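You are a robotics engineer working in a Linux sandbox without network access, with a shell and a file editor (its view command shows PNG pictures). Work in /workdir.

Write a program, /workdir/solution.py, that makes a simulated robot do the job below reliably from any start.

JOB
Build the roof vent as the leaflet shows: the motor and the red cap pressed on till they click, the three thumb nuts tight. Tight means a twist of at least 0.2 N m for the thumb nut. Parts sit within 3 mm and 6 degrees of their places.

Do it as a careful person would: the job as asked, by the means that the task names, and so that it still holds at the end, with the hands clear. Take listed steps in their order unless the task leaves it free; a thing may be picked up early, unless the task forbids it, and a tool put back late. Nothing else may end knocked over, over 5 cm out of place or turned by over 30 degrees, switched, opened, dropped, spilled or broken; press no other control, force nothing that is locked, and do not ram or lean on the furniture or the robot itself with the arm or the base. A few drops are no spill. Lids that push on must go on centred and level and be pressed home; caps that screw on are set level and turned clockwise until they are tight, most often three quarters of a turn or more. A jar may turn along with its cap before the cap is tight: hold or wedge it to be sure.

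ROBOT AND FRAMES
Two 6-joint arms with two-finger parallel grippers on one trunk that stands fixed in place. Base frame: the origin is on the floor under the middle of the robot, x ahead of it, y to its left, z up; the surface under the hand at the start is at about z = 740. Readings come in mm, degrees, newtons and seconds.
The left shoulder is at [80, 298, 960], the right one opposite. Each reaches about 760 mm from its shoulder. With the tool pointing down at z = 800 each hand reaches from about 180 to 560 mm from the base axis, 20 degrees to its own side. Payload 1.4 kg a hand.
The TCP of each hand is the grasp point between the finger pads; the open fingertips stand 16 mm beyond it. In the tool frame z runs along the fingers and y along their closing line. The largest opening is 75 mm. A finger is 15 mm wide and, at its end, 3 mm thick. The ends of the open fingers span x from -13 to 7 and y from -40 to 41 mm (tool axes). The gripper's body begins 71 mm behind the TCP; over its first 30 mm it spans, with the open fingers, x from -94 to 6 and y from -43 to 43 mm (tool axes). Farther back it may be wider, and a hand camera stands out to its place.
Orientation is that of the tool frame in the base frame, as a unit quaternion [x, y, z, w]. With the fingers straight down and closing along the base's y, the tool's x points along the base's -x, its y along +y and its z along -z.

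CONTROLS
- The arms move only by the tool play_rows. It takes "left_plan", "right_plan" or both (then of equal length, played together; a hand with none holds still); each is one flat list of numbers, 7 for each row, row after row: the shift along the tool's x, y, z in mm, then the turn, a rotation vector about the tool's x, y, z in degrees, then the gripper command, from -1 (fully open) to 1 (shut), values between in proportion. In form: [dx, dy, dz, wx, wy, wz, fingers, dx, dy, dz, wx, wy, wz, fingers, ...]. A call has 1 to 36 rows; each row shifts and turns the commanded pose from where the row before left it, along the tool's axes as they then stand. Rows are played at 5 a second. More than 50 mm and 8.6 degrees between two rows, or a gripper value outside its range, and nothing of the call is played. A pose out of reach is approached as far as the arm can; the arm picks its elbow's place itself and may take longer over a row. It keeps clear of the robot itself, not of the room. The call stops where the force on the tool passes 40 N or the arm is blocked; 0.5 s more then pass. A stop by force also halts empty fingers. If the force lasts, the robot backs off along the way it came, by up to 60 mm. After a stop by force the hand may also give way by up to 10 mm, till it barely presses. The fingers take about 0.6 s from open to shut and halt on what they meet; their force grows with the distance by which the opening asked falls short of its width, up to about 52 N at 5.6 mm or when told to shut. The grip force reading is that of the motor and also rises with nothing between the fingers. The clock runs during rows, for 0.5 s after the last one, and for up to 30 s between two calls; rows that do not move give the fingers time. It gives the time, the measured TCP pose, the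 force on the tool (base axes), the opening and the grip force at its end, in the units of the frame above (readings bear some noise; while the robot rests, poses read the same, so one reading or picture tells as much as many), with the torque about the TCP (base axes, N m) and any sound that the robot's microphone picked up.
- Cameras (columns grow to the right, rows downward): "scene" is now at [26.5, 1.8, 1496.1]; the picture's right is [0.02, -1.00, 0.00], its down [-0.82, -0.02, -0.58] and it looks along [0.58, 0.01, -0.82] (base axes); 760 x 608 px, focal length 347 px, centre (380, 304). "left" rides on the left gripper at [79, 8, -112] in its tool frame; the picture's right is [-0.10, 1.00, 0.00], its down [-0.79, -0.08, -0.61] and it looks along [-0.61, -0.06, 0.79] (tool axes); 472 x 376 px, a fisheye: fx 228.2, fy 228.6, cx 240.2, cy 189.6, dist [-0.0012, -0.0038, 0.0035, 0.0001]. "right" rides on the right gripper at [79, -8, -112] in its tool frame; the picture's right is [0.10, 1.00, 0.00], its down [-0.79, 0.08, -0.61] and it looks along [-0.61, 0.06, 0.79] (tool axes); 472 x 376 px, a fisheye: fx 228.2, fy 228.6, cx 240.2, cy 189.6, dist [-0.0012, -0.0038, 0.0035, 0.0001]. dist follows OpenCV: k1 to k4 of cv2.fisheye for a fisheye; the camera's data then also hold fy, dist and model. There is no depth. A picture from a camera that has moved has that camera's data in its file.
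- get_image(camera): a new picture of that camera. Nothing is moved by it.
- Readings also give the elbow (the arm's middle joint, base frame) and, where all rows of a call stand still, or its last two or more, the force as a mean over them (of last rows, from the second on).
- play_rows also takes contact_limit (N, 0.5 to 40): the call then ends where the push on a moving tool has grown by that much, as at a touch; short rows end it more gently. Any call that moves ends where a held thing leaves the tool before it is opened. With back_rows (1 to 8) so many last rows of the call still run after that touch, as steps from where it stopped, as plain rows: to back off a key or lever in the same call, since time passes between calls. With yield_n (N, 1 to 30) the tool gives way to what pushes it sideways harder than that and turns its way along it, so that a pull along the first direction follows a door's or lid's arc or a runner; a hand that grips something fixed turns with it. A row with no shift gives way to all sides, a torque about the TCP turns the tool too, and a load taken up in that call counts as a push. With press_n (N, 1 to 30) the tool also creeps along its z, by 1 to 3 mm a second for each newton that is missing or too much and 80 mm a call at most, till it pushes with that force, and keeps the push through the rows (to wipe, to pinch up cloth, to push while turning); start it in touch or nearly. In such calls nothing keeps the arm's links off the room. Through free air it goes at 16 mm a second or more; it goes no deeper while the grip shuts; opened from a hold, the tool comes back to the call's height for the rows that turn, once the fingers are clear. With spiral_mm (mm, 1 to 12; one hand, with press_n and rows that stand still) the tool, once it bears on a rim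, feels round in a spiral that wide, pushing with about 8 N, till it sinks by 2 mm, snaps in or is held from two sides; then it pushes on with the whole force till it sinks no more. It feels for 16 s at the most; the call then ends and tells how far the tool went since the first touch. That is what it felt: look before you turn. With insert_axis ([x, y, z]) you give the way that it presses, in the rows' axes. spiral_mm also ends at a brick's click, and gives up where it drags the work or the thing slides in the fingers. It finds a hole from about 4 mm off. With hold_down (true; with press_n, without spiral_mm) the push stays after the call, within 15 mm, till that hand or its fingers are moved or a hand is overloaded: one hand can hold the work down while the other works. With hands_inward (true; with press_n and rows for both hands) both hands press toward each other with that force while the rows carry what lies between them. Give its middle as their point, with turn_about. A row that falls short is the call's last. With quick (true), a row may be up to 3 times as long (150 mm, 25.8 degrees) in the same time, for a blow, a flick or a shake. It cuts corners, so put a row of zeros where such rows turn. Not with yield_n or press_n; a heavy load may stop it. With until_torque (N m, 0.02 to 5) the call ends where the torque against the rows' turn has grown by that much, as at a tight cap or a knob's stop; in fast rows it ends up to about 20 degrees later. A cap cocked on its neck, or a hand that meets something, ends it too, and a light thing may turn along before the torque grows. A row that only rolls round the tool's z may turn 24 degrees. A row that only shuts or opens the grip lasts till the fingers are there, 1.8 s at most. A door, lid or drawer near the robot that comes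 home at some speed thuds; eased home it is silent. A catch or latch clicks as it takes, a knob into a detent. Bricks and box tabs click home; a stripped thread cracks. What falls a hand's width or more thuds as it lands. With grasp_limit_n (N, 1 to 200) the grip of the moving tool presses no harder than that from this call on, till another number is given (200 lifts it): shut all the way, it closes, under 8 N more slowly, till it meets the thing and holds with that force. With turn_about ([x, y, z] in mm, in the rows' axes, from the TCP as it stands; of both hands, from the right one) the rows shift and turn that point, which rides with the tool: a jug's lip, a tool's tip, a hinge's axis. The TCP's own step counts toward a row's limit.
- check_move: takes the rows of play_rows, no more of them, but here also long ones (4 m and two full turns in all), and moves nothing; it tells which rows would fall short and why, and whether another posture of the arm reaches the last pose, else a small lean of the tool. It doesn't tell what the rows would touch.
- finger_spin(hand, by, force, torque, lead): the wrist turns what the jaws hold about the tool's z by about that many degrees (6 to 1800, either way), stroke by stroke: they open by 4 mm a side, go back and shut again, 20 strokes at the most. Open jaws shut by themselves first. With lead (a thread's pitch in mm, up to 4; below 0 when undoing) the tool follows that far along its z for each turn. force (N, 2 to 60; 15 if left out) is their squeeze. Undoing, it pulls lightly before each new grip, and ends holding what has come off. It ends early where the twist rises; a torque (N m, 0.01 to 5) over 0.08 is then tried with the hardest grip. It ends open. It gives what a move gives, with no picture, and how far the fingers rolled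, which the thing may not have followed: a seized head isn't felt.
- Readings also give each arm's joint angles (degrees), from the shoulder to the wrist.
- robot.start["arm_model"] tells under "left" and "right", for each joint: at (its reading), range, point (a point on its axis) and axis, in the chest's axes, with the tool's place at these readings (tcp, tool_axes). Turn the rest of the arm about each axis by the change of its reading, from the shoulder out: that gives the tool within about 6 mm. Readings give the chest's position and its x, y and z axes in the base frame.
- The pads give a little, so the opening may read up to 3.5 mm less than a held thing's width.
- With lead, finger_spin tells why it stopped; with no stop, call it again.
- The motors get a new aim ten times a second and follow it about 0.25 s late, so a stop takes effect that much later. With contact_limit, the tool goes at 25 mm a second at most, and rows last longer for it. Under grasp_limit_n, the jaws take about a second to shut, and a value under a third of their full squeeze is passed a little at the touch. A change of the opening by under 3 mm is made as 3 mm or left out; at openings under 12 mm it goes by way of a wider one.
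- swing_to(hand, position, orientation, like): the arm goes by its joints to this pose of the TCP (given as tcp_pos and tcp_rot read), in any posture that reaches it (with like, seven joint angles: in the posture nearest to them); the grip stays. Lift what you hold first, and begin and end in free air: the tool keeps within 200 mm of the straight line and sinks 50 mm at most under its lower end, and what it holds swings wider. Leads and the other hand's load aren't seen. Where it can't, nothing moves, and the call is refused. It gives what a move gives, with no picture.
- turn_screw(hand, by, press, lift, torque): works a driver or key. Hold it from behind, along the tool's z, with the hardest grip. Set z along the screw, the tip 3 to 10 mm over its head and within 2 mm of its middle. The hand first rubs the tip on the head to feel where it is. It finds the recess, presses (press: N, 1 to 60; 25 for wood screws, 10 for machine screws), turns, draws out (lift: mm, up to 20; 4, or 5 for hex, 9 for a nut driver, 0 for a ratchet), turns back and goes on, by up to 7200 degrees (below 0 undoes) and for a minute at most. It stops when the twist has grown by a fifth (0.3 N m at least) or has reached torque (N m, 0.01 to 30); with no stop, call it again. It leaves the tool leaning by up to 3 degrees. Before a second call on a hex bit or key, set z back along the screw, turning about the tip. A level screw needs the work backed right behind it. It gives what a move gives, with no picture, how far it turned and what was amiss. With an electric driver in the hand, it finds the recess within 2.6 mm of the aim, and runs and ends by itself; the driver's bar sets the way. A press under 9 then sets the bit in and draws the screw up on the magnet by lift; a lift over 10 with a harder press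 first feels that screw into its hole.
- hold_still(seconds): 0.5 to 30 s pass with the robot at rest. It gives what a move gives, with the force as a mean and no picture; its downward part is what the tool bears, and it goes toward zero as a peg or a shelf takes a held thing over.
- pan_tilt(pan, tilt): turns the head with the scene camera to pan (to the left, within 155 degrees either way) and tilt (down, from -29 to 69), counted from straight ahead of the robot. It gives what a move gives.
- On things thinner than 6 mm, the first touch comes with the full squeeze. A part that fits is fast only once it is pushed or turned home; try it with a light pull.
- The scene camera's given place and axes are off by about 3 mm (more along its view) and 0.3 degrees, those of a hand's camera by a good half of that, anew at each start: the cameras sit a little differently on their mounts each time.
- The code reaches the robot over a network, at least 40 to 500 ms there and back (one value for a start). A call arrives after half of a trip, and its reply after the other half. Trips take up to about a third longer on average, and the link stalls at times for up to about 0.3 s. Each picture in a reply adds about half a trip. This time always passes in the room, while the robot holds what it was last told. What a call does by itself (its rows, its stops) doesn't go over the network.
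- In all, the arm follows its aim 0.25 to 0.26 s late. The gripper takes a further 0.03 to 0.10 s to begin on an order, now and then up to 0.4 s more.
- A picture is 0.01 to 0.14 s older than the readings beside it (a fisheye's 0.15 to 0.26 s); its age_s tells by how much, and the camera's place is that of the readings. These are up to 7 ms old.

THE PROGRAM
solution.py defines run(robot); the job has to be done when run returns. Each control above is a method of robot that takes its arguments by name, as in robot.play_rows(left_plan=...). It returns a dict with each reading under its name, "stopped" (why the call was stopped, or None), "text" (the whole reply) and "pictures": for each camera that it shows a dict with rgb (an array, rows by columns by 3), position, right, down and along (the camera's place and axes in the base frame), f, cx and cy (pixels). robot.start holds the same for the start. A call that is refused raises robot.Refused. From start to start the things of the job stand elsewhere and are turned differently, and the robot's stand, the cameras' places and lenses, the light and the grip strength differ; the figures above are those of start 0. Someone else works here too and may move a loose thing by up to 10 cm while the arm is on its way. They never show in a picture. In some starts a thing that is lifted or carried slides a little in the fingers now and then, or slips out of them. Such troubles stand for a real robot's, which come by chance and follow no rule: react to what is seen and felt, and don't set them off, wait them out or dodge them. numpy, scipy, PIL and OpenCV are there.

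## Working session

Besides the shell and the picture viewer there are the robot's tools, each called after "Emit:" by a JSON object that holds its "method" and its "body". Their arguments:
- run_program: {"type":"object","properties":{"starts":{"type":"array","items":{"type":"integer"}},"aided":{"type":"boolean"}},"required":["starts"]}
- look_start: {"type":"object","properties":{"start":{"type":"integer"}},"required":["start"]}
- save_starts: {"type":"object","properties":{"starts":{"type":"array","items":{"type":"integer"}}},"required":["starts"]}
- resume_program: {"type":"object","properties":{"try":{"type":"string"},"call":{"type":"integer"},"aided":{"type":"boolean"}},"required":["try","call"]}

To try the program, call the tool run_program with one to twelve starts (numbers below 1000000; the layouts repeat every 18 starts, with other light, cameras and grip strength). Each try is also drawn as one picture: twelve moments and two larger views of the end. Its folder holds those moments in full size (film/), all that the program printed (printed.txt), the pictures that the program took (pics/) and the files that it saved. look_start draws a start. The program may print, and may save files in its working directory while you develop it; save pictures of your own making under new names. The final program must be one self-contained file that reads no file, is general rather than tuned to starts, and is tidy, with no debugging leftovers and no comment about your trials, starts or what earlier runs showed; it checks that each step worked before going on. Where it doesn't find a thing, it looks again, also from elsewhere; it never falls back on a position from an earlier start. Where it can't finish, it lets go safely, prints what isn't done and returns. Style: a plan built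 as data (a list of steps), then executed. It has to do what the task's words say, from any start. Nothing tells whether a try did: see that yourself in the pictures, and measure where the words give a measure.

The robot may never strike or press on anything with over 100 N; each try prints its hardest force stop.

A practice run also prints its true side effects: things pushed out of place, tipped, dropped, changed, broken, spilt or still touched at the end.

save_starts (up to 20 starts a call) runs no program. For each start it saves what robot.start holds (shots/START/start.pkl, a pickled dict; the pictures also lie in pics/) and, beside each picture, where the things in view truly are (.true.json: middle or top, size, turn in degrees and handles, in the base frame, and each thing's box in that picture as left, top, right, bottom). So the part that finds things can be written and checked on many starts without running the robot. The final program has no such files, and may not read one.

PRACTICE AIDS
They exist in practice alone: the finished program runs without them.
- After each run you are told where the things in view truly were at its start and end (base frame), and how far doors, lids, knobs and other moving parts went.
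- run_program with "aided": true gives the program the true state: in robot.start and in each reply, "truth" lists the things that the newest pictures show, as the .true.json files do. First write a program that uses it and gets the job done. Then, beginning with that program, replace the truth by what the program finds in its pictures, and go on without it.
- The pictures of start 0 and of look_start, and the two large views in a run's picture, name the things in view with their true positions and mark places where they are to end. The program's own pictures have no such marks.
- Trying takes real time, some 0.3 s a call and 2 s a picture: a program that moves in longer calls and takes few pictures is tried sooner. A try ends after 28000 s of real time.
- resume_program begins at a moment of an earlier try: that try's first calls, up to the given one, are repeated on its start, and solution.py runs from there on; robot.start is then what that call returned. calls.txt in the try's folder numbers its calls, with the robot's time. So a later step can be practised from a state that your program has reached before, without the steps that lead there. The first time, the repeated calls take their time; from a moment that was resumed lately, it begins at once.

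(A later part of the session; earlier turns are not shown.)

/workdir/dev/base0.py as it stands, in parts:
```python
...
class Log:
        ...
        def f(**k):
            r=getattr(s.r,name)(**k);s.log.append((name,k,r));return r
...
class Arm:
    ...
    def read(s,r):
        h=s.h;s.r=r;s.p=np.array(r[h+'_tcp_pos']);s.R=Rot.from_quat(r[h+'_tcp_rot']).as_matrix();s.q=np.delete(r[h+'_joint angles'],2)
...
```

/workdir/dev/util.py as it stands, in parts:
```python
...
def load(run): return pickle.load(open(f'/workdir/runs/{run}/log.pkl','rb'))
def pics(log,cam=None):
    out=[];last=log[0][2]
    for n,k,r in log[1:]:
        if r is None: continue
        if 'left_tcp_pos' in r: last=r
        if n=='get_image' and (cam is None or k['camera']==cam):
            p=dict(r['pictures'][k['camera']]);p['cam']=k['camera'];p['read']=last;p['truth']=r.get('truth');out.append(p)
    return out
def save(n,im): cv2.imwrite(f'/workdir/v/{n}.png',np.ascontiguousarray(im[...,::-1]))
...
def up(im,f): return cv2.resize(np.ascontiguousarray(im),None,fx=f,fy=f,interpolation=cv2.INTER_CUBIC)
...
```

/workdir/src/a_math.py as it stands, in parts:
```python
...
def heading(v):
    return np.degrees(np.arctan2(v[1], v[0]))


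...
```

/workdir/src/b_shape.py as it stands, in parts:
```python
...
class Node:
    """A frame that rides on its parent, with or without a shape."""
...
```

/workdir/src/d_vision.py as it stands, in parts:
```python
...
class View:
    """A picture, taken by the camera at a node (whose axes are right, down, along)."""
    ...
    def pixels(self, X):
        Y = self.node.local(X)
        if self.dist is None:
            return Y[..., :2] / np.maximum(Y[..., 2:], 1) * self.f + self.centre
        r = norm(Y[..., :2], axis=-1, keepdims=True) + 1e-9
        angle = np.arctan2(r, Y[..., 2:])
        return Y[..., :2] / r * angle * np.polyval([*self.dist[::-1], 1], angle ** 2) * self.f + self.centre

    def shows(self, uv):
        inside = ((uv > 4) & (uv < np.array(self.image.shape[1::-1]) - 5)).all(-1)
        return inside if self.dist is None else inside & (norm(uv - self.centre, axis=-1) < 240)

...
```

```bash
cd /workdir && cat src/d_vision.py dev/shapes0.py dev/util.py dev/base0.py
```

```text
# ---------------------------------------------------------------- pictures

class View:
    """A picture, taken by the camera at a node (whose axes are right, down, along)."""

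    def __init__(self, data, node):
        self.node, self.image = node, np.asarray(data['rgb'], np.float32)
        self.f = np.array([data['f'], data.get('fy', data['f'])])
        self.centre = np.array([data['cx'], data['cy']]) - .5
        self.dist = np.array(data['dist']) if data.get('model') == 'fisheye' else None
        self.image = self.image * (190 / np.percentile(self.image, 90))

    def pixels(self, X):
        Y = self.node.local(X)
        if self.dist is None:
            return Y[..., :2] / np.maximum(Y[..., 2:], 1) * self.f + self.centre
        r = norm(Y[..., :2], axis=-1, keepdims=True) + 1e-9
        angle = np.arctan2(r, Y[..., 2:])
        return Y[..., :2] / r * angle * np.polyval([*self.dist[::-1], 1], angle ** 2) * self.f + self.centre

    def shows(self, uv):
        inside = ((uv > 4) & (uv < np.array(self.image.shape[1::-1]) - 5)).all(-1)
        return inside if self.dist is None else inside & (norm(uv - self.centre, axis=-1) < 240)

    def normals(self, X, tangents):
        uv = self.pixels(X)
        t = unit(self.pixels(X + .1 * tangents) - uv)
        return uv, np.stack([-t[..., 1], t[..., 0]], -1)

    def samples(self, body, scene, spacing=3.0):
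        """The body's edge samples that nothing in the scene hides."""
        eye = self.node.pose()[0]
        samples = body.shape.edges(body.local(eye), spacing / self.f[0])
        X = body.world(body.shape.points(samples)[0])
        seen = self.shows(self.pixels(X))
        for other in scene:
            if seen.any():
                own = samples[seen, 4] if other is body else np.full(seen.sum(), -1)
                grow = 1.5 if other.name == 'hand' and other is not body else -.4
                seen[seen] = ~other.shape.hides(other.local(X[seen]), other.local(eye), own, grow)
        return samples[seen]

    def edge_offsets(self, uv, normals, tints, reach):
        """How far along its normal each sample's edge lies, and how strong it is (0: none found)."""
        s = np.arange(-np.ceil(reach) - 1.5, np.ceil(reach) + 1.6, .5)
        along = normals[:, ::-1] * [1, -1]
        strip = sum(sample(self.image, (uv + k * along)[:, None] + normals[:, None] * s[:, None], cv2.INTER_CUBIC)
                    for k in (-1, 0, 1)) / 3
        slope, s = (strip[:, :-4] - strip[:, 4:]) / 2, s[3:-3]
        g = np.where(tints[:, None] == ANY, np.sqrt((slope ** 2).mean(2)), (slope * TINTS[tints][:, None]).sum(2))
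        before, here, after = g[:, :-2], g[:, 1:-1], g[:, 2:]
        score = np.where((here >= before) & (here > after), here, 0) * np.exp(-.7 * (s / reach) ** 2)
        at = np.arange(len(uv)), score.argmax(1)
        bend = np.minimum(before[at] - 2 * here[at] + after[at], -1e-6)
        return s[at[1]] + .25 * (before[at] - after[at]) / bend, np.where(score[at] > 2, here[at], 0)

    def slopes(self, blur):
        """Gradient maps of the blurred picture for each tint, free of shading for the coloured ones."""
        soft = cv2.GaussianBlur(self.image, (0, 0), blur)
        total = soft.sum(2, keepdims=True) + 60
        maps = {LIGHT: 90 * np.log(total[..., 0]), BLUE: soft / total @ [-500, 0, 500],
                RED: soft / total @ [300, -300, 0], GOLD: soft / total @ [0, 400, -400]}
        maps[DARK], maps[ANY] = -maps[LIGHT], maps[LIGHT]
        return {tint: np.dstack(np.gradient(m)[::-1]).astype(np.float32) * blur for tint, m in maps.items()}


def sample(image, uv, how=cv2.INTER_LINEAR):
    uv = uv.astype(np.float32)
    return cv2.remap(image, uv[..., 0], uv[..., 1], how, borderMode=cv2.BORDER_REPLICATE)


def edge_scores(view, slopes, X, tangents, tints):
    """How well the picture bears out each of many guesses (first axis) of a set of edges: -1 to 1."""
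    uv, normals = view.normals(X, tangents)
    score = np.zeros(uv.shape[:2])
    for tint in np.unique(tints):
        pick = tints == tint
        g = -(sample(slopes[tint], uv[:, pick]) * normals[:, pick]).sum(-1)
        score[:, pick] = np.tanh((abs(g) - 4 if tint == ANY else g) / 14)
    return (score * view.shows(uv)).mean(1)


def gather(view, bodies, scene, spacing):
    """Places, tangents and tints of the bodies' visible edge samples, in the base frame."""
    found = []
    for body in bodies:
        samples = view.samples(body, scene, spacing)
        X, tangents = body.shape.points(samples)
        found.append((body.world(X), tangents @ body.pose()[1].T, samples[:, 3].astype(int)))
    return [np.concatenate(column) for column in zip(*found)]


def sweep(view, bodies, scene, pivot, guesses, blur, spacing=6.0):
    """Scores guesses (shift, rotation vector about pivot) of where the bodies are, all moved as one."""
    X, tangents, tints = gather(view, bodies, scene, spacing)
    if len(X) < 6:
        return np.zeros(len(guesses))
    slopes, scores = view.slopes(blur), []
    for part in np.array_split(guesses, 1 + len(guesses) * len(X) // 150000):
        turns = Rotation.from_rotvec(part[:, 3:], degrees=True).as_matrix().transpose(0, 2, 1)
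        scores.append(edge_scores(view, slopes, (X - pivot) @ turns + pivot + part[:, None, :3], tangents @ turns, tints))
    return np.concatenate(scores)


def grid(*ranges):
    """All combinations of values, each range given as (half width, step), or 0."""
    return np.array(list(itertools.product(*[np.arange(-(r[0] // r[1]), r[0] // r[1] + 1) * r[1] if r else [0.0]
                                             for r in ranges])), float)


class Fit:
    """Moves the free nodes till the bodies' edges lie on the edges in the views.

    free maps each node to the spread expected of its shift and turn, in its parent's axes:
    six standard deviations (0: fixed) or a matrix whose columns are the ways it may be off.
    Afterwards, share[body] tells what part of the body's visible edge was borne out, and
    spread[node] is the covariance of the node's shift and turn.
    """

    def __init__(self, views, bodies, scene, free, reaches=(4, 2.5, 1.5, 1.5), origins=None):
        self.ways = {node: np.diag(s)[:, np.array(s) > 0] if np.ndim(s) == 1 else s for node, s in free.items()}
        self.origins = {node: (node.p, node.R) for node in free} | (origins or {})
        x = np.concatenate([np.linalg.lstsq(ways, np.r_[node.p - self.origins[node][0], rotvec(node.R @ self.origins[node][1].T)],
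                                            rcond=None)[0] for node, ways in self.ways.items()])
        for reach in reaches:
            self.matches = [m for view in views for body in bodies if (m := self.match(view, body, scene, reach))]
            x = self.solve(x, max(.35, reach / 4))
        self.tally(bodies)

    @staticmethod
    def match(view, body, scene, reach):
        samples = view.samples(body, scene)
        if not len(samples):
            return None
        X, tangents = body.shape.points(samples)
        uv, normals = view.normals(body.world(X), tangents @ body.pose()[1].T)
        offsets, strength = view.edge_offsets(uv, normals, samples[:, 3].astype(int), reach)
        return view, body, X, uv + normals * offsets[:, None], normals, strength / (strength + 4), samples

    def place(self, x):
        for node, ways in self.ways.items():
            change, x = ways @ x[:ways.shape[1]], x[ways.shape[1]:]
            node.p, node.R = self.origins[node][0] + change[:3], rot(change[3:]) @ self.origins[node][1]

    def misses(self, x=None):
        if x is not None:
            self.place(x)
        return [((view.pixels(body.world(X)) - uv) * normals).sum(1) for view, body, X, uv, normals, *_ in self.matches]

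    def solve(self, x, scale):
        self.information = np.eye(len(x))
        if self.matches:
            r = np.concatenate(self.misses(x))
            J = np.stack([np.concatenate(self.misses(x + 1e-3 * e)) - r for e in np.eye(len(x))], 1) / 1e-3
            trust, start = np.concatenate([m[5] for m in self.matches]) / 3, x
            for _ in range(6):
                miss = r + J @ (x - start)
                w = trust / (scale ** 2 + miss ** 2)
                self.information = J.T @ (J * w[:, None]) + np.eye(len(x))
                x = x - np.linalg.solve(self.information, J.T @ (w * miss) + x)
        self.place(x)
        return x

    def tally(self, bodies):
        hits = {body: [] for body in bodies}
        for match, miss in zip(self.matches, self.misses()):
            hits[match[1]].extend((abs(miss) < .8) & (match[5] > 0))
        self.count = {body: int(np.sum(h)) for body, h in hits.items()}
        self.share = {body: np.sum(h) / max(len(h), 6) for body, h in hits.items()}
        covariance, self.spread = np.linalg.inv(self.information), {}
        for node, ways in self.ways.items():
            n = ways.shape[1]
            self.spread[node], covariance = ways @ covariance[:n, :n] @ ways.T, covariance[n:, n:]


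import sys;sys.path.insert(0,'/workdir/dev')
from util import *
for f in ('a_math','b_shape','d_vision'): exec(open(f'/workdir/src/{f}.py').read())
np.set_printoptions(precision=2,suppress=True,linewidth=170)
s=1.035
G=dict(px=105*s,zp=47.,rf=97*s,zf=47+3.74*s,zg=47+2.2*s,rci=53.94*s,zc=47+13.9*s,rho=20.97*s,rhi=15.5*s,zh=47-18.9*s,rs=76.2*s,zs=47+64.2*s,r0=2.8,
 mr=16.,mh=46.,mc=1.5,br=6.,bh=49.,sr=2.8,sh=84.,lr=7.,lh=50.,li=3.6,nr=13.3,nz=5.,nh=15.,nk=8.,ni=3.,nc=.7,cr=9.3,ch=18.,cc=2.5,cz=15.,hr=13.,hh=24.,hi=3.,
 ro=62.5,ri=59.5,rh=49.,rl=4.,dr=103.,dz0=18.,dr1=94.,dz1=31.,dr2=86.,dz=34.,kr=16.,kh=56.,kc=1.5,dh=80.,di=3.8,bx=103.,by=52.,bz=12.,
 fx0=6.,fx1=-2.,ft0=3.,fx2=-42.,ft1=13.,ft2=5.,fx3=6.,fz=16.,fy=0.)
def shapes(g):
    S={};px=g['px'];v=Shape()
    v.loop(np.array([(px,-px,g['zp']),(px,px,g['zp']),(-px,px,g['zp']),(-px,-px,g['zp'])]),BLUE)
    v.loop(ring(g['rf'],g['zf']),LIGHT,(-1,-.4)).loop(ring(g['rf'],g['zg']),LIGHT,(0,1)).loop(ring(g['rci'],g['zc']),DARK)
    v.loop(ring(g['rho'],g['zh']),LIGHT,(-1,.3)).loop(ring(g['rhi'],g['zh']),DARK)
    v.tube(g['rci']+1,0,g['zc']-.3).tube(g['rci']+3,40,g['zc']-.5).tube(g['rf']-1,40,g['zf']-.5)
    for k in range(4): v.solid(box((70,px-1),(-px+1,px-1),(0,g['zp']-.3))@rot_z(90*k))
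    for k in range(3): v.lathe([(g['r0'],g['zf']),(g['r0'],g['zs']-.8),(g['r0']-.8,g['zs'])],ANY,g['rs']*flat(120*k)[:2])
    S['vent']=v
    S['fan motor']=Shape().lathe([(g['mr'],0),(g['mr'],g['mh']-g['mc']),(g['mr']-g['mc'],g['mh'])],ANY).lathe([(g['br'],g['mh']-1),(g['br'],g['bh'])],GOLD).lathe([(g['sr'],g['bh']-1),(g['sr'],g['sh']-.8),(g['sr']-.8,g['sh'])],ANY)
    S['spacer sleeve']=Shape().lathe([(g['lr'],0),(g['lr'],g['lh'])],ANY).loop(ring(g['li'],g['lh']),DARK)
    S['thumb nut']=Shape().lathe([(g['nr'],g['nz']),(g['nr'],g['nh']-g['nc']),(g['nr']-g['nc'],g['nh'])],GOLD).lathe([(g['nk'],0),(g['nk'],g['nz']+1)],GOLD).loop(ring(g['ni'],g['nh']),DARK)
    S['shaft cap']=Shape().lathe([(g['cr'],0),(g['cr'],g['cz']),(g['cr']-g['cc'],g['ch'])],RED)
    S['fan wheel']=Shape().loop(ring(g['hr'],g['hh']),ANY).loop(ring(g['hi'],g['hh']),DARK).lathe([(g['hr'],12),(g['hr'],g['hh'])])
    S['fly screen']=Shape().loop(ring(g['ro'],g['rh']),DARK,(-1,-.2)).loop(ring(g['ro'],0),DARK,(.25,1)).loop(ring(g['ri'],0),LIGHT,(-1,-.3)).loop(ring(g['ri'],g['rh']),LIGHT,(.3,1)).tube(61,0,48)
    d=Shape().lathe([(g['dr'],0),(g['dr'],g['dz0']),(g['dr1'],g['dz1']),(g['dr2'],g['dz'])],BLUE).lathe([(g['kr'],g['dz']-1),(g['kr'],g['kh']-g['kc']),(g['kr']-g['kc'],g['kh'])],ANY)
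    for k in range(3): d.loop(ring(g['di'],g['dz'],g['dh']*flat(90+120*k)[:2]),DARK)
    S['vent dome']=d
    S['parts board']=Shape().solid(box((-g['bx'],g['bx']),(-g['by'],g['by']),(2,g['bz'])),ANY)
    for sg in (1,-1):
        m=[1,sg,1];y=g['fy']
        S['finger%d'%sg]=Shape().solid(np.array([(g['fx0'],y,g['fz']),(g['fx1'],y,g['fz']),(g['fx0'],g['ft0'],g['fz']),(g['fx1'],g['ft0'],g['fz']),(g['fx3'],y,-30),(g['fx2'],y,-30),(g['fx3'],g['ft1'],-30),(g['fx2'],g['ft2'],-30)])*m,DARK).solid(np.array([(7.5,-1,-25),(-40,-1,-25),(7.5,16,-25),(-40,8,-25),(7.5,-1,-70),(-94,-1,-70),(7.5,28,-70),(-94,28,-70)])*m)
    S['palm']=Shape().solid(box((-94,6),(-43,43),(-101,-68))).solid(box((-74,-14),(-30,30),(-220,-100)))
    return S
def mount(h):
    s=1 if h=='left' else -1
    return np.array([79,8*s,-112.])
def overlay(view,bodies,scene,k=2,crop=None):
    im=up(np.clip(view.image,0,255).astype(np.uint8),k)
    for b in bodies:
        sm=view.samples(b,scene,4)
        for u in view.pixels(b.world(b.shape.points(sm)[0])): cv2.circle(im,tuple(np.round(((u+.5)*k-.5)*16).astype(int)),12,(0,255,0),-1,cv2.LINE_AA,4)
    return im[::-1,::-1] if view.dist is not None else im
FOOT={'fan motor':744,'spacer sleeve':752,'thumb nut':752,'shaft cap':752}
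def camR(d):
    u,_,v=np.linalg.svd(np.array([d['right'],d['down'],d['along']],float).T);return u@v
import pickle,cv2,numpy as np,glob,sys
def load(run): return pickle.load(open(f'/workdir/runs/{run}/log.pkl','rb'))
def pics(log,cam=None):
    out=[];last=log[0][2]
    for n,k,r in log[1:]:
        if r is None: continue
        if 'left_tcp_pos' in r: last=r
        if n=='get_image' and (cam is None or k['camera']==cam):
            p=dict(r['pictures'][k['camera']]);p['cam']=k['camera'];p['read']=last;p['truth']=r.get('truth');out.append(p)
    return out
def save(n,im): cv2.imwrite(f'/workdir/v/{n}.png',np.ascontiguousarray(im[...,::-1]))
def grid(ims,c):
    h=max(i.shape[0] for i in ims);w=max(i.shape[1] for i in ims)
    G=np.zeros((h*((len(ims)+c-1)//c),w*c,3),np.uint8)
    for i,m in enumerate(ims): G[i//c*h:i//c*h+m.shape[0],i%c*w:i%c*w+m.shape[1]]=m
    return G
def up(im,f): return cv2.resize(np.ascontiguousarray(im),None,fx=f,fy=f,interpolation=cv2.INTER_CUBIC)
def plot(series,title='',w=280,h=230,lines=False):
    im=np.full((h,w,3),255,np.uint8);cols=[(220,0,0),(0,0,220),(0,150,0),(230,140,0),(150,0,150),(0,150,150),(0,0,0)]
    S=[(np.asarray(x,float),np.asarray(y,float)) for x,y in series if len(x)]
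    x0,x1=min(x.min() for x,y in S),max(x.max() for x,y in S)+1e-9;y0,y1=min(y.min() for x,y in S),max(y.max() for x,y in S)+1e-9
    f=lambda x,y:(int(8+(x-x0)/(x1-x0)*(w-16)),int(h-18-(y-y0)/(y1-y0)*(h-36)))
    cv2.line(im,f(x0,0),f(x1,0),(190,190,190));cv2.line(im,f(0,y0),f(0,y1),(190,190,190))
    for (x,y),c in zip(S,cols*3):
        P=[f(a,b) for a,b in zip(x,y)]
        for p in P: cv2.circle(im,p,2,c,-1)
        if lines: cv2.polylines(im,[np.array(P)],False,c)
    cv2.putText(im,f'{title} y[{y0:.2f},{y1:.2f}]',(4,12),0,.42,(0,0,0));cv2.putText(im,f'x[{x0:.2f},{x1:.2f}]',(4,h-4),0,.42,(0,0,0));cv2.rectangle(im,(0,0),(w-1,h-1),(0,0,0))
    return im
import pickle
class Log:
    def __init__(s,robot): s.r=robot;s.start=robot.start;s.Refused=robot.Refused;s.log=[('start',{},robot.start)];s.n=0
    def __getattr__(s,name):
        def f(**k):
            r=getattr(s.r,name)(**k);s.log.append((name,k,r));return r
        return f
    def note(s,*a): s.log.append(('note',a,None))
    def save(s): pickle.dump(s.log,open('log.pkl','wb'))
class Arm:
    def __init__(s,rb,h):
        s.rb=rb;s.h=h;s.K=Kin(h);s.read(rb.start);s.cp,s.cR=s.p.copy(),s.R.copy();s.g=-1
    def read(s,r):
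        h=s.h;s.r=r;s.p=np.array(r[h+'_tcp_pos']);s.R=Rot.from_quat(r[h+'_tcp_rot']).as_matrix();s.q=np.delete(r[h+'_joint angles'],2)
    def rows(s,poses,g):
        rows=[]
        for p,R in poses:
            rows+=list(s.cR.T@(p-s.cp))+list(logr(s.cR.T@R))+[g];s.cp,s.cR=np.array(p,float),R
        return [float(x) for x in rows]
    def play(s,poses,g=None,**k):
        if g is not None: s.g=g
        for i in range(0,len(poses),36):
            r=s.rb.play_rows(**{s.h+'_plan':s.rows(poses[i:i+36],s.g)},**k);s.read(r)
            s.rb.note('cmd',s.h,s.cp,s.cR)
            if r['stopped']: print('stopped',r['stopped'])
        return r
    def jgo(s,p,R,g=None):
        q0=s.K.ik(s.cp,s.cR);q1=s.K.ik(np.array(p,float),R)
        if q1 is None or (q1<LO).any() or (q1>HI).any() or q1[2]<20: print('unreachable',p,q1);return None
        return s.qgo(q1,g)
    def qgo(s,q1,g=None):
        q0=s.K.ik(s.cp,s.cR);n=1
        while True:
            P=[s.K.fk(q0+(q1-q0)*i/n) for i in range(n+1)]
            if all(np.linalg.norm(a[0]-b[0])<35 and np.linalg.norm(logr(a[1].T@b[1]))<7.5 for a,b in zip(P,P[1:])): break
            n+=1
        r=s.play(P[1:]+[P[-1]]*2,g)
        return r
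    def pic(s): return s.rb.get_image(camera=s.h)
```

```bash
cd /workdir && cat dev/ba2.py dev/all.py
```

```text
exec(open('/workdir/dev/shapes0.py').read())
import json,os
g=dict(G)
if os.path.exists('g2.pkl'): g.update(pickle.load(open('g2.pkl','rb')))
S=shapes(g);views=[];vent=Node(S['vent'],(g.get('vx',575),g.get('vy',0),740),name='vent');g.setdefault('vx',575.);g.setdefault('vy',0.)
for run in ['005_start0']+[f'004_start{s}' for s in range(9)]:
    P=pics(load(run));T={}
    for d in P:
        for t in (d['truth']['things'] if isinstance(d['truth'],dict) else d['truth']): T[(t['name'],tuple(t['centre']))]=t
    B=[vent]+[Node(S[t['name']],(*t['centre'][:2],t['foot_top_z'][0]),rot_z(t['yaw']),name=t['name']) for t in T.values() if t['name'] in S]
    for i,d in enumerate(P):
        if d['cam']=='scene' or (run[2]=='5' and i in(1,2,3,12,14,16)): continue
        h=d['cam'];cam=Node(None,d['position'],camR(d));rd=d['read'];hand=Node(S['palm'],rd[h+'_tcp_pos'],Rotation.from_quat(rd[h+'_tcp_rot']).as_matrix(),name='hand');hand.attach(cam)
        F=[Node(S['finger%d'%s],(0,s*rd[h+'_finger_gap']/2,0),parent=hand,name='hand') for s in(1,-1)]
        for f,s in zip(F,(1,-1)): f.key='finger%d'%s
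        v=View(d,cam);sc=B+[hand]+F;v.B=B;v.sc=sc;v.tag=(run,i);v.read=(cam.p,cam.R);v.rd=rd;v.h=h
        for blur,rg,st in ((3.5,8,1),(2,1.5,.5)):
            gs=grid(0,0,0,(rg,st),(rg,st),(min(rg,4),st*2));gs[:,3:]=gs[:,3:]@cam.R.T
            r=sweep(v,B,sc,cam.p,gs,blur,9);cam.R=rot(gs[r.argmax(),3:]).T@cam.R
        f=Fit([v],B,sc,{cam:(12,12,12,3,3,3)},(7,5,4,3,2));v.f0=f
        views.append(v)
pickle.dump([(v.node.p,v.node.R) for v in views],open('views.pkl','wb'))
keys=[k for k in g if k[0]!='f' and k not in('sh','lh','nh','ch','hh','rh','kh','bz','nc','mc','kc','rl')]+['bz','hh','rh','kh','lh','nh','ch','sh']
def setg(gg):
    S=shapes(gg);vent.p=np.array([gg['vx'],gg['vy'],740]);return S
for reach in (4,3,3,2,2,1.5,1.5):
    S=setg(g);SS=[shapes({**g,k:g[k]+1e-2}) for k in keys]
    for v in views:
        for b in v.B: b.shape=S[b.name]
    H=np.eye(len(keys))*.3;bb=np.zeros(len(keys));loc=[];res={}
    for v in views:
        c=v.node;M=[m for b in v.B if (m:=Fit.match(v,b,v.sc,reach))]
        X=np.vstack([m[1].world(m[2]) for m in M]);U=np.vstack([m[3] for m in M]);N=np.vstack([m[4] for m in M]);tr=np.concatenate([m[5] for m in M])
        p0,R0=c.p,c.R
        def rs(X,x):
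            c.p,c.R=p0+x[:3],rot(x[3:])@R0;return ((v.pixels(X)-U)*N).sum(1)
        z=np.zeros(6);Jc=np.stack([rs(X,1e-3*e) for e in np.eye(6)],1);r=rs(X,z);Jc=(Jc-r[:,None])/1e-3
        JX=np.stack([(rs(X+1e-3*e,z)-r)/1e-3 for e in np.eye(3)],1);Jg=[]
        for k,Sk in zip(keys,SS):
            dX=[]
            for m in M:
                b=m[1]
                if k in('vx','vy'): dX.append(0*m[2]+(b is vent)*np.array([k=='vx',k=='vy',0])*1e-2)
                elif len(Sk[b.name].vertices)==len(b.shape.vertices): dX.append((Sk[b.name].points(m[6])[0]-m[2])@b.R.T)
                else: dX.append(0*m[2])
            Jg.append((np.vstack(dX)*JX).sum(1)/1e-2)
        Jg=np.array(Jg).T;sc=max(reach/4,.35);w=tr/(sc**2+r**2)
        A=np.linalg.inv(Jc.T@(Jc*w[:,None])+np.eye(6)*.02);Bm=Jc.T@(Jg*w[:,None]);bc=Jc.T@(w*r)
        H+=Jg.T@(Jg*w[:,None])-Bm.T@A@Bm;bb+=Jg.T@(w*r)-Bm.T@A@bc;loc.append((A,Bm,bc));o=0
        for m in M: res.setdefault(m[1].name,[]).extend(r[o:o+len(m[2])]);o+=len(m[2])
    d=-np.linalg.solve(H,bb)*1.3
    for k,x in zip(keys,d): g[k]+=x
    for v,(A,Bm,bc) in zip(views,loc):
        x=-A@(bc+Bm@d);v.node.p=v.node.p+x[:3];v.node.R=rot(x[3:])@v.node.R
print({k:round(float(x),1) for k,x in g.items()});print({k:np.median(np.abs(x)).round(2).item() for k,x in res.items()})
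pickle.dump(g,open('g2.pkl','wb'));S=setg(g);out=[]
for v in views:
    for b in v.B: b.shape=S[b.name]
    f=Fit([v],v.B,v.sc,{v.node:(5,5,5,2,2,2)},(2,1.5));v.q=sum(f.count.values())/max(1,sum(len(m[2]) for m in f.matches))
    out.append((v.tag,v.h,v.rd,v.read,(v.node.p,v.node.R),f.spread[v.node],v.q))
pickle.dump(out,open('fixes.pkl','wb'));print('quality',np.sort([v.q for v in views])[::6])
W={v.tag:v for v in views}
save('a',grid([overlay(W['005_start0',i],W['005_start0',i].B+W['005_start0',i].sc[-2:],W['005_start0',i].sc,2.5)[380:940,230:860] for i in (10,23,25,27,28,29)],3))
import sys;sys.path.insert(0,'/workdir/dev')
from util import *
for f in ('kin','cam'): exec(open(f'/workdir/dev/{f}.py').read())
```

```bash
cd /workdir && sed -i 's/^def grid(ims,c)/def tile(ims,c)/' dev/util.py && sed -i "s/save('a',grid(/save('a',tile(/" dev/ba2.py && time python dev/ba2.py; cat start0/pics/000_scene.json | head -50; ls runs/007_start3 runs/005_start0
```

```text
{'px': 106.5, 'zp': 51.3, 'rf': 99.0, 'zf': 54.6, 'zg': 54.5, 'rci': 54.7, 'zc': 65.3, 'rho': 21.4, 'rhi': 15.8, 'zh': 32.0, 'rs': 77.2, 'zs': 116.8, 'r0': 2.7, 'mr': 15.1, 'mh': 45.5, 'mc': 1.5, 'br': 6.2, 'bh': 46.4, 'sr': 2.5, 'sh': 82.5, 'lr': 6.7, 'lh': 48.7, 'li': 3.1, 'nr': 13.0, 'nz': 4.4, 'nh': 13.8, 'nk': 7.5, 'ni': 2.9, 'nc': 0.7, 'cr': 8.6, 'ch': 15.6, 'cc': 1.8, 'cz': 13.7, 'hr': 15.1, 'hh': 23.0, 'hi': 2.8, 'ro': 61.9, 'ri': 59.0, 'rh': 47.5, 'rl': 4.0, 'dr': 104.9, 'dz0': 4.2, 'dr1': 96.2, 'dz1': 22.0, 'dr2': 79.6, 'dz': 29.9, 'kr': 16.1, 'kh': 55.5, 'kc': 1.5, 'dh': 87.2, 'di': 3.2, 'bx': 102.7, 'by': 51.5, 'bz': 12.1, 'fx0': 6.0, 'fx1': -2.0, 'ft0': 3.0, 'fx2': -42.0, 'ft1': 13.0, 'ft2': 5.0, 'fx3': 6.0, 'fz': 16.0, 'fy': 0.0, 'vx': 579.5, 'vy': -0.2}
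{'vent': 0.18, 'fan wheel': 0.3, 'fly screen': 0.13, 'vent dome': 0.31, 'spacer sleeve': 0.24, 'fan motor': 0.4, 'thumb nut': 0.28, 'parts board': 0.29, 'shaft cap': 0.39}
quality [0.68 0.81 0.84 0.85 0.86 0.88 0.89 0.9  0.91 0.92 0.92 0.93 0.94 0.95 0.96]
{"position": [26.5, 1.8, 1496.1], "right": [0.0246, -0.9997, 0.0], "down": [-0.8151, -0.0201, -0.579], "along": [0.5788, 0.0142, -0.8153], "f": 346.8, "cx": 380.0, "cy": 304.0, "age_s": 0.036}runs/005_start0:
calls.txt
film
film.png
log.pkl
pics
printed.txt
solution.py

runs/007_start3:
calls.txt
film
film.png
pics
printed.txt
solution.py
real	1m27.025s
user	1m49.785s
sys	0m3.193s
```

View /workdir/start0/pics/000_scene.png

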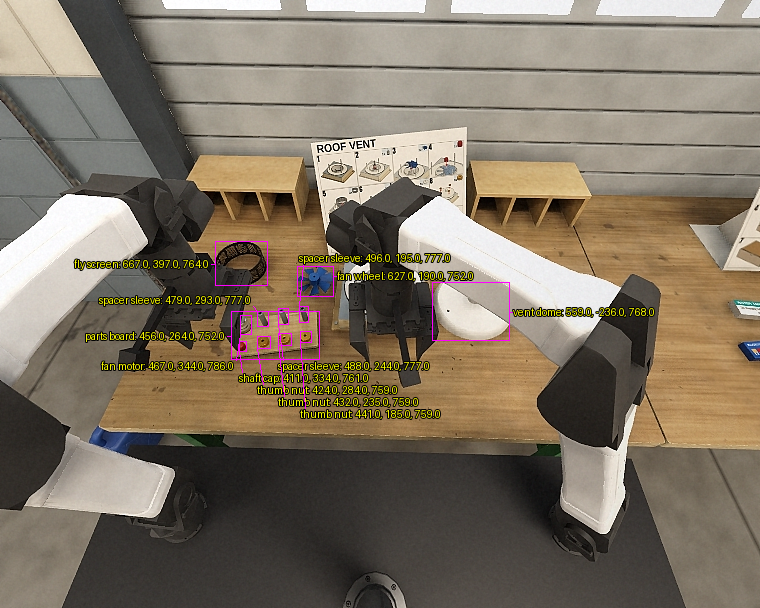

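View /workdir/v/a.png

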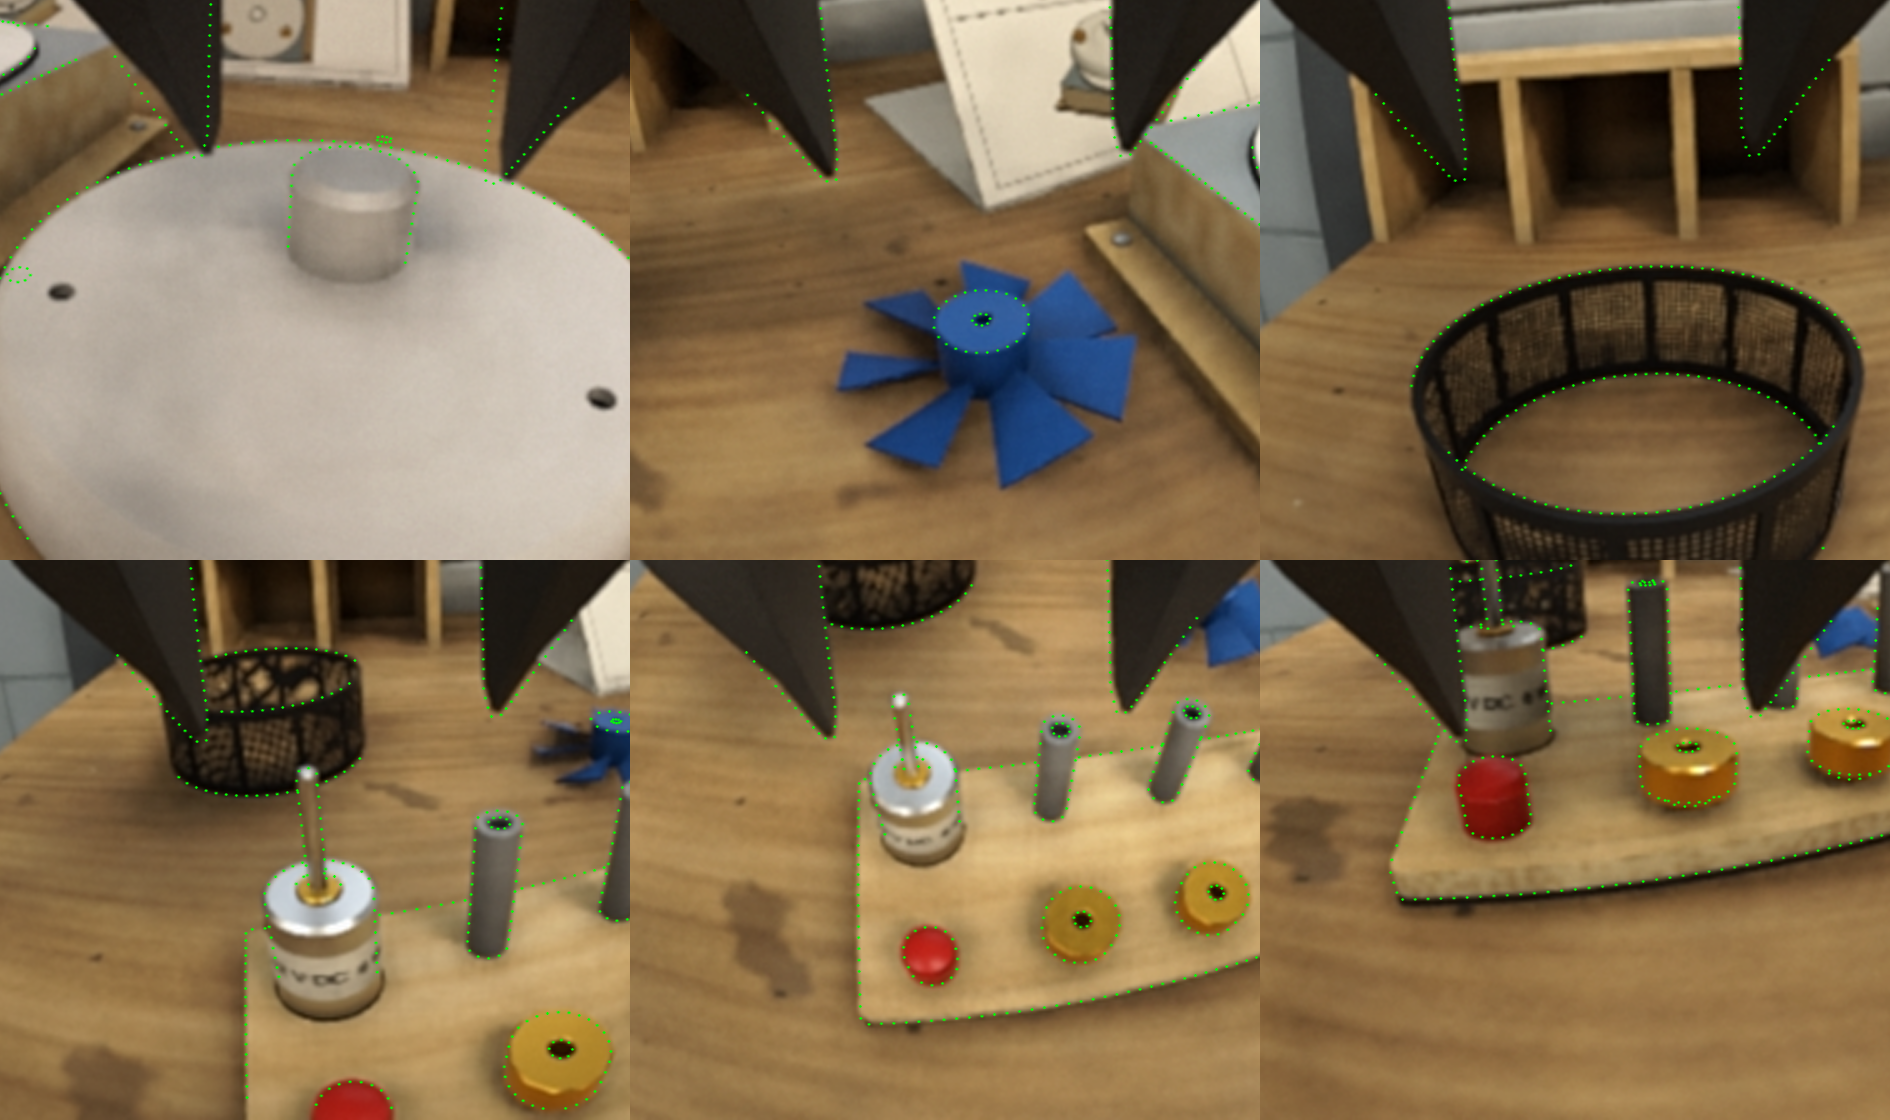

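```bash
cd /workdir && cat > dev/t3.py <<'E'
exec(open('/workdir/dev/shapes0.py').read())
P=pics(load('005_start0'))
print([(i,d['cam']) for i,d in enumerate(P)])
save('a',tile([cv2.putText(np.ascontiguousarray(d['rgb'][::-1,::-1]),str(i),(5,25),0,.9,(255,255,0),2) for i,d in enumerate(P) if d['cam']!='scene' and 4<=i<16],4))
E
python dev/t3.py
```

```text
[(0, 'scene'), (1, 'right'), (2, 'right'), (3, 'right'), (4, 'right'), (5, 'right'), (6, 'right'), (7, 'right'), (8, 'right'), (9, 'right'), (10, 'right'), (11, 'right'), (12, 'right'), (13, 'left'), (14, 'right'), (15, 'left'), (16, 'right'), (17, 'left'), (18, 'left'), (19, 'left'), (20, 'left'), (21, 'left'), (22, 'left'), (23, 'left'), (24, 'left'), (25, 'left'), (26, 'left'), (27, 'left'), (28, 'left'), (29, 'left')]
```

View /workdir/v/a.png

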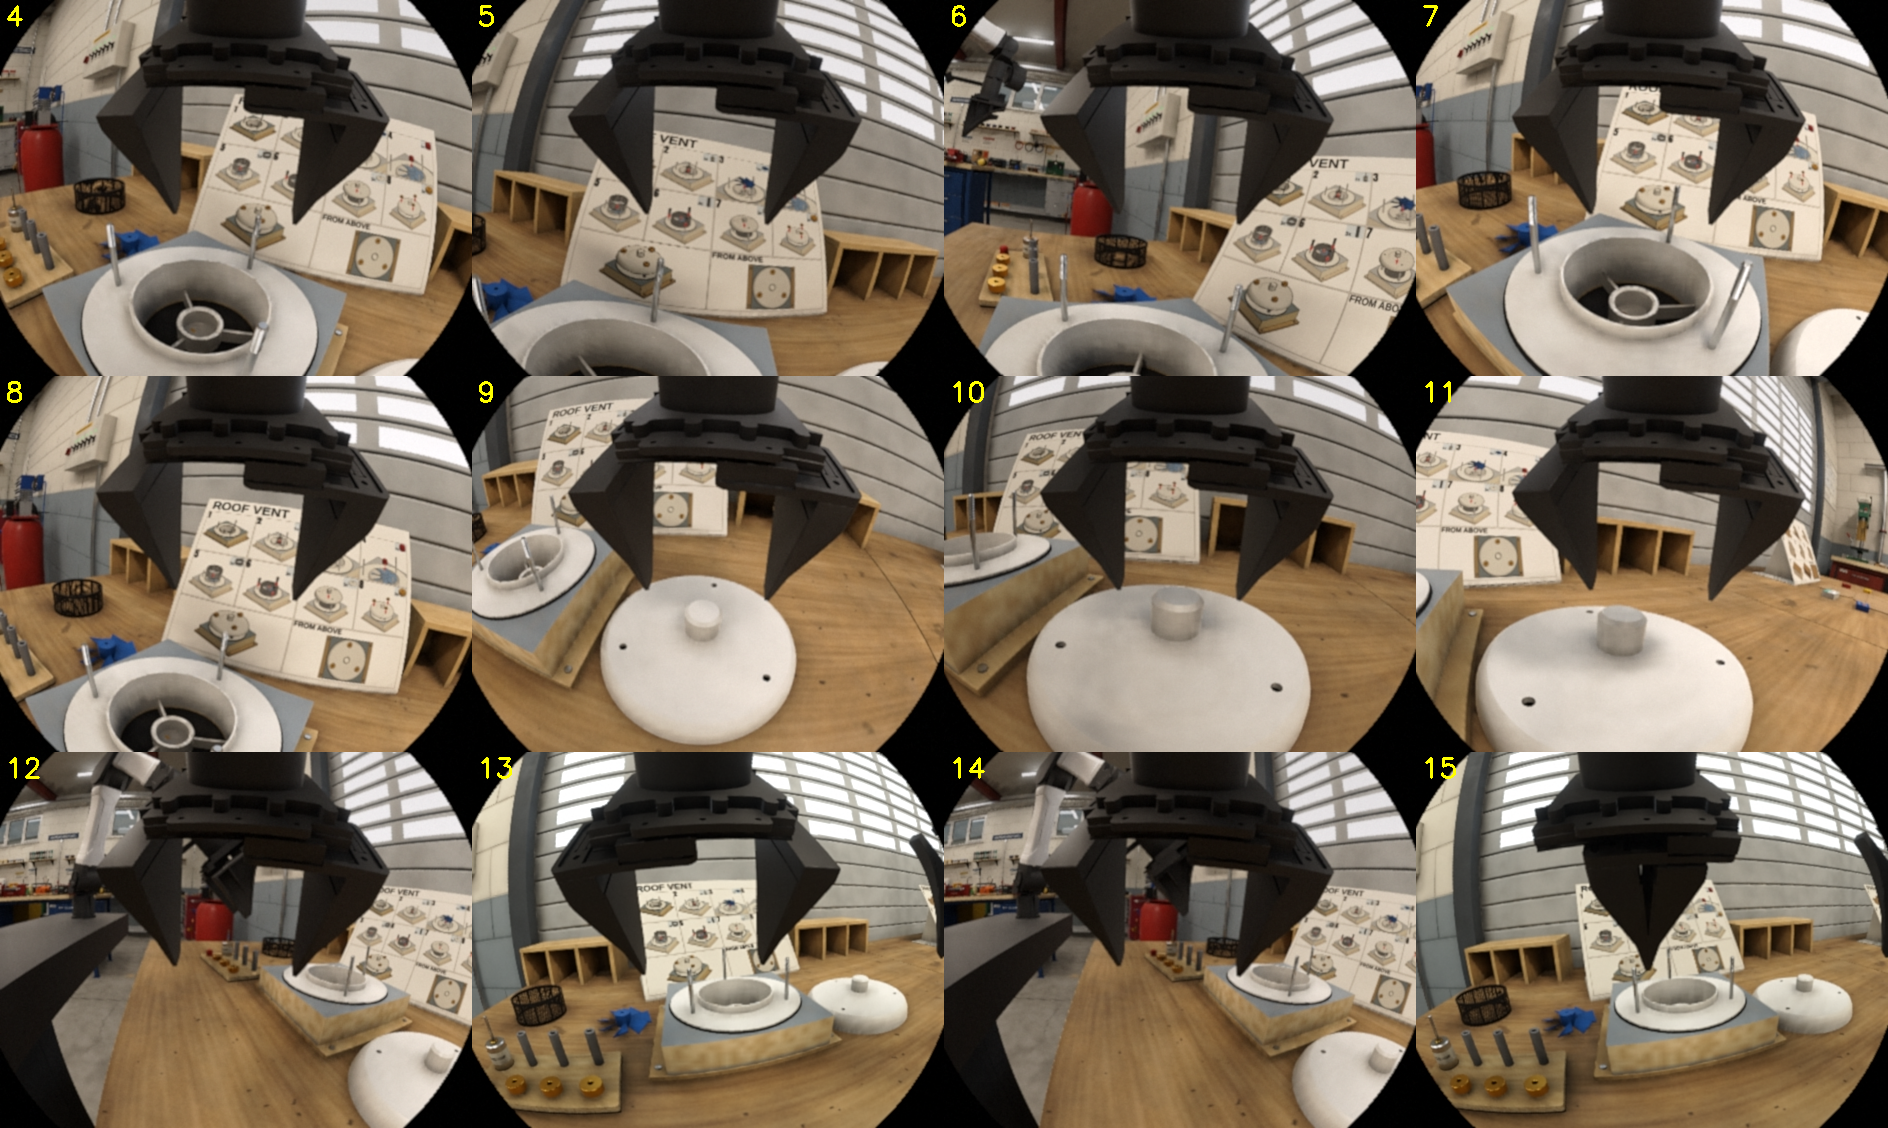

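```bash
cd /workdir && cat > dev/t3.py <<'E'
exec(open('/workdir/dev/shapes0.py').read())
P=pics(load('005_start0'));F={f[0]:f for f in pickle.load(open('fixes.pkl','rb'))}
T=[t for t in (P[9]['truth']['things'] if isinstance(P[9]['truth'],dict) else P[9]['truth']) if t['name']=='vent dome'][0];print(T)
obs={9:[(714-472,585-376),(623-472,647-376),(766-472,678-376)],10:[None,(1060-944,645-376),(1276-944,687-376)],11:[(1589-1416,611-376),(1528-1416,701-376),None]}
from scipy.optimize import least_squares
for k in range(3):
    O=[]
    for i,o in obs.items():
        if o[k] is None: continue
        v=View(P[i],Node(None,*F['005_start0',i][4]));u=np.array([471-o[k][0],375-o[k][1]])
        g=v.image.mean(2)[u[1]-7:u[1]+8,u[0]-9:u[0]+10];w=np.clip(np.median(g)-g-15,0,None);yy,xx=np.mgrid[-7:8,-9:10]
        O.append((v,u+np.array([(w*xx).sum(),(w*yy).sum()])/w.sum()))
    r=least_squares(lambda X:np.concatenate([v.pixels(X)-u for v,u in O]),[560,-236,770]);d=r.x-[*T['centre'][:2],740]
    print(d,norm(d[:2]),heading(d),r.fun)
ims=[]
for i in (21,22,24,26,27,28,29):
    v=View(P[i],Node(None,*F['005_start0',i][4]));u=v.pixels(np.array([467,344,780.])).astype(int)
    if v.shows(u): ims.append(up(np.pad(P[i]['rgb'],((60,60),(60,60),(0,0)))[u[1]:u[1]+120,u[0]+20:u[0]+100][::-1,::-1],5))
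save('a',tile(ims,4))
E
python dev/t3.py
```

```text
{'name': 'vent dome', 'centre': [559.0, -236.0, 768.0], 'size': [211.0, 208.0, 56.0], 'yaw': -93.0, 'tilt': 0, 'foot_top_z': [740.0, 796.0]}
[75.83 -5.58 27.49] 76.03857401131789 -4.211050736991615 [ 0.43  0.79 -0.51 -0.54]
[-34.46  68.78  23.45] 76.9289379692875 116.61178910877874 [ 0.31 -0.11 -0.14 -0.17  0.    0.19]
[-42.12 -64.19  23.81] 76.77699246134299 -123.26769268983239 [ 0.03  0.03 -0.02 -0.01]
```

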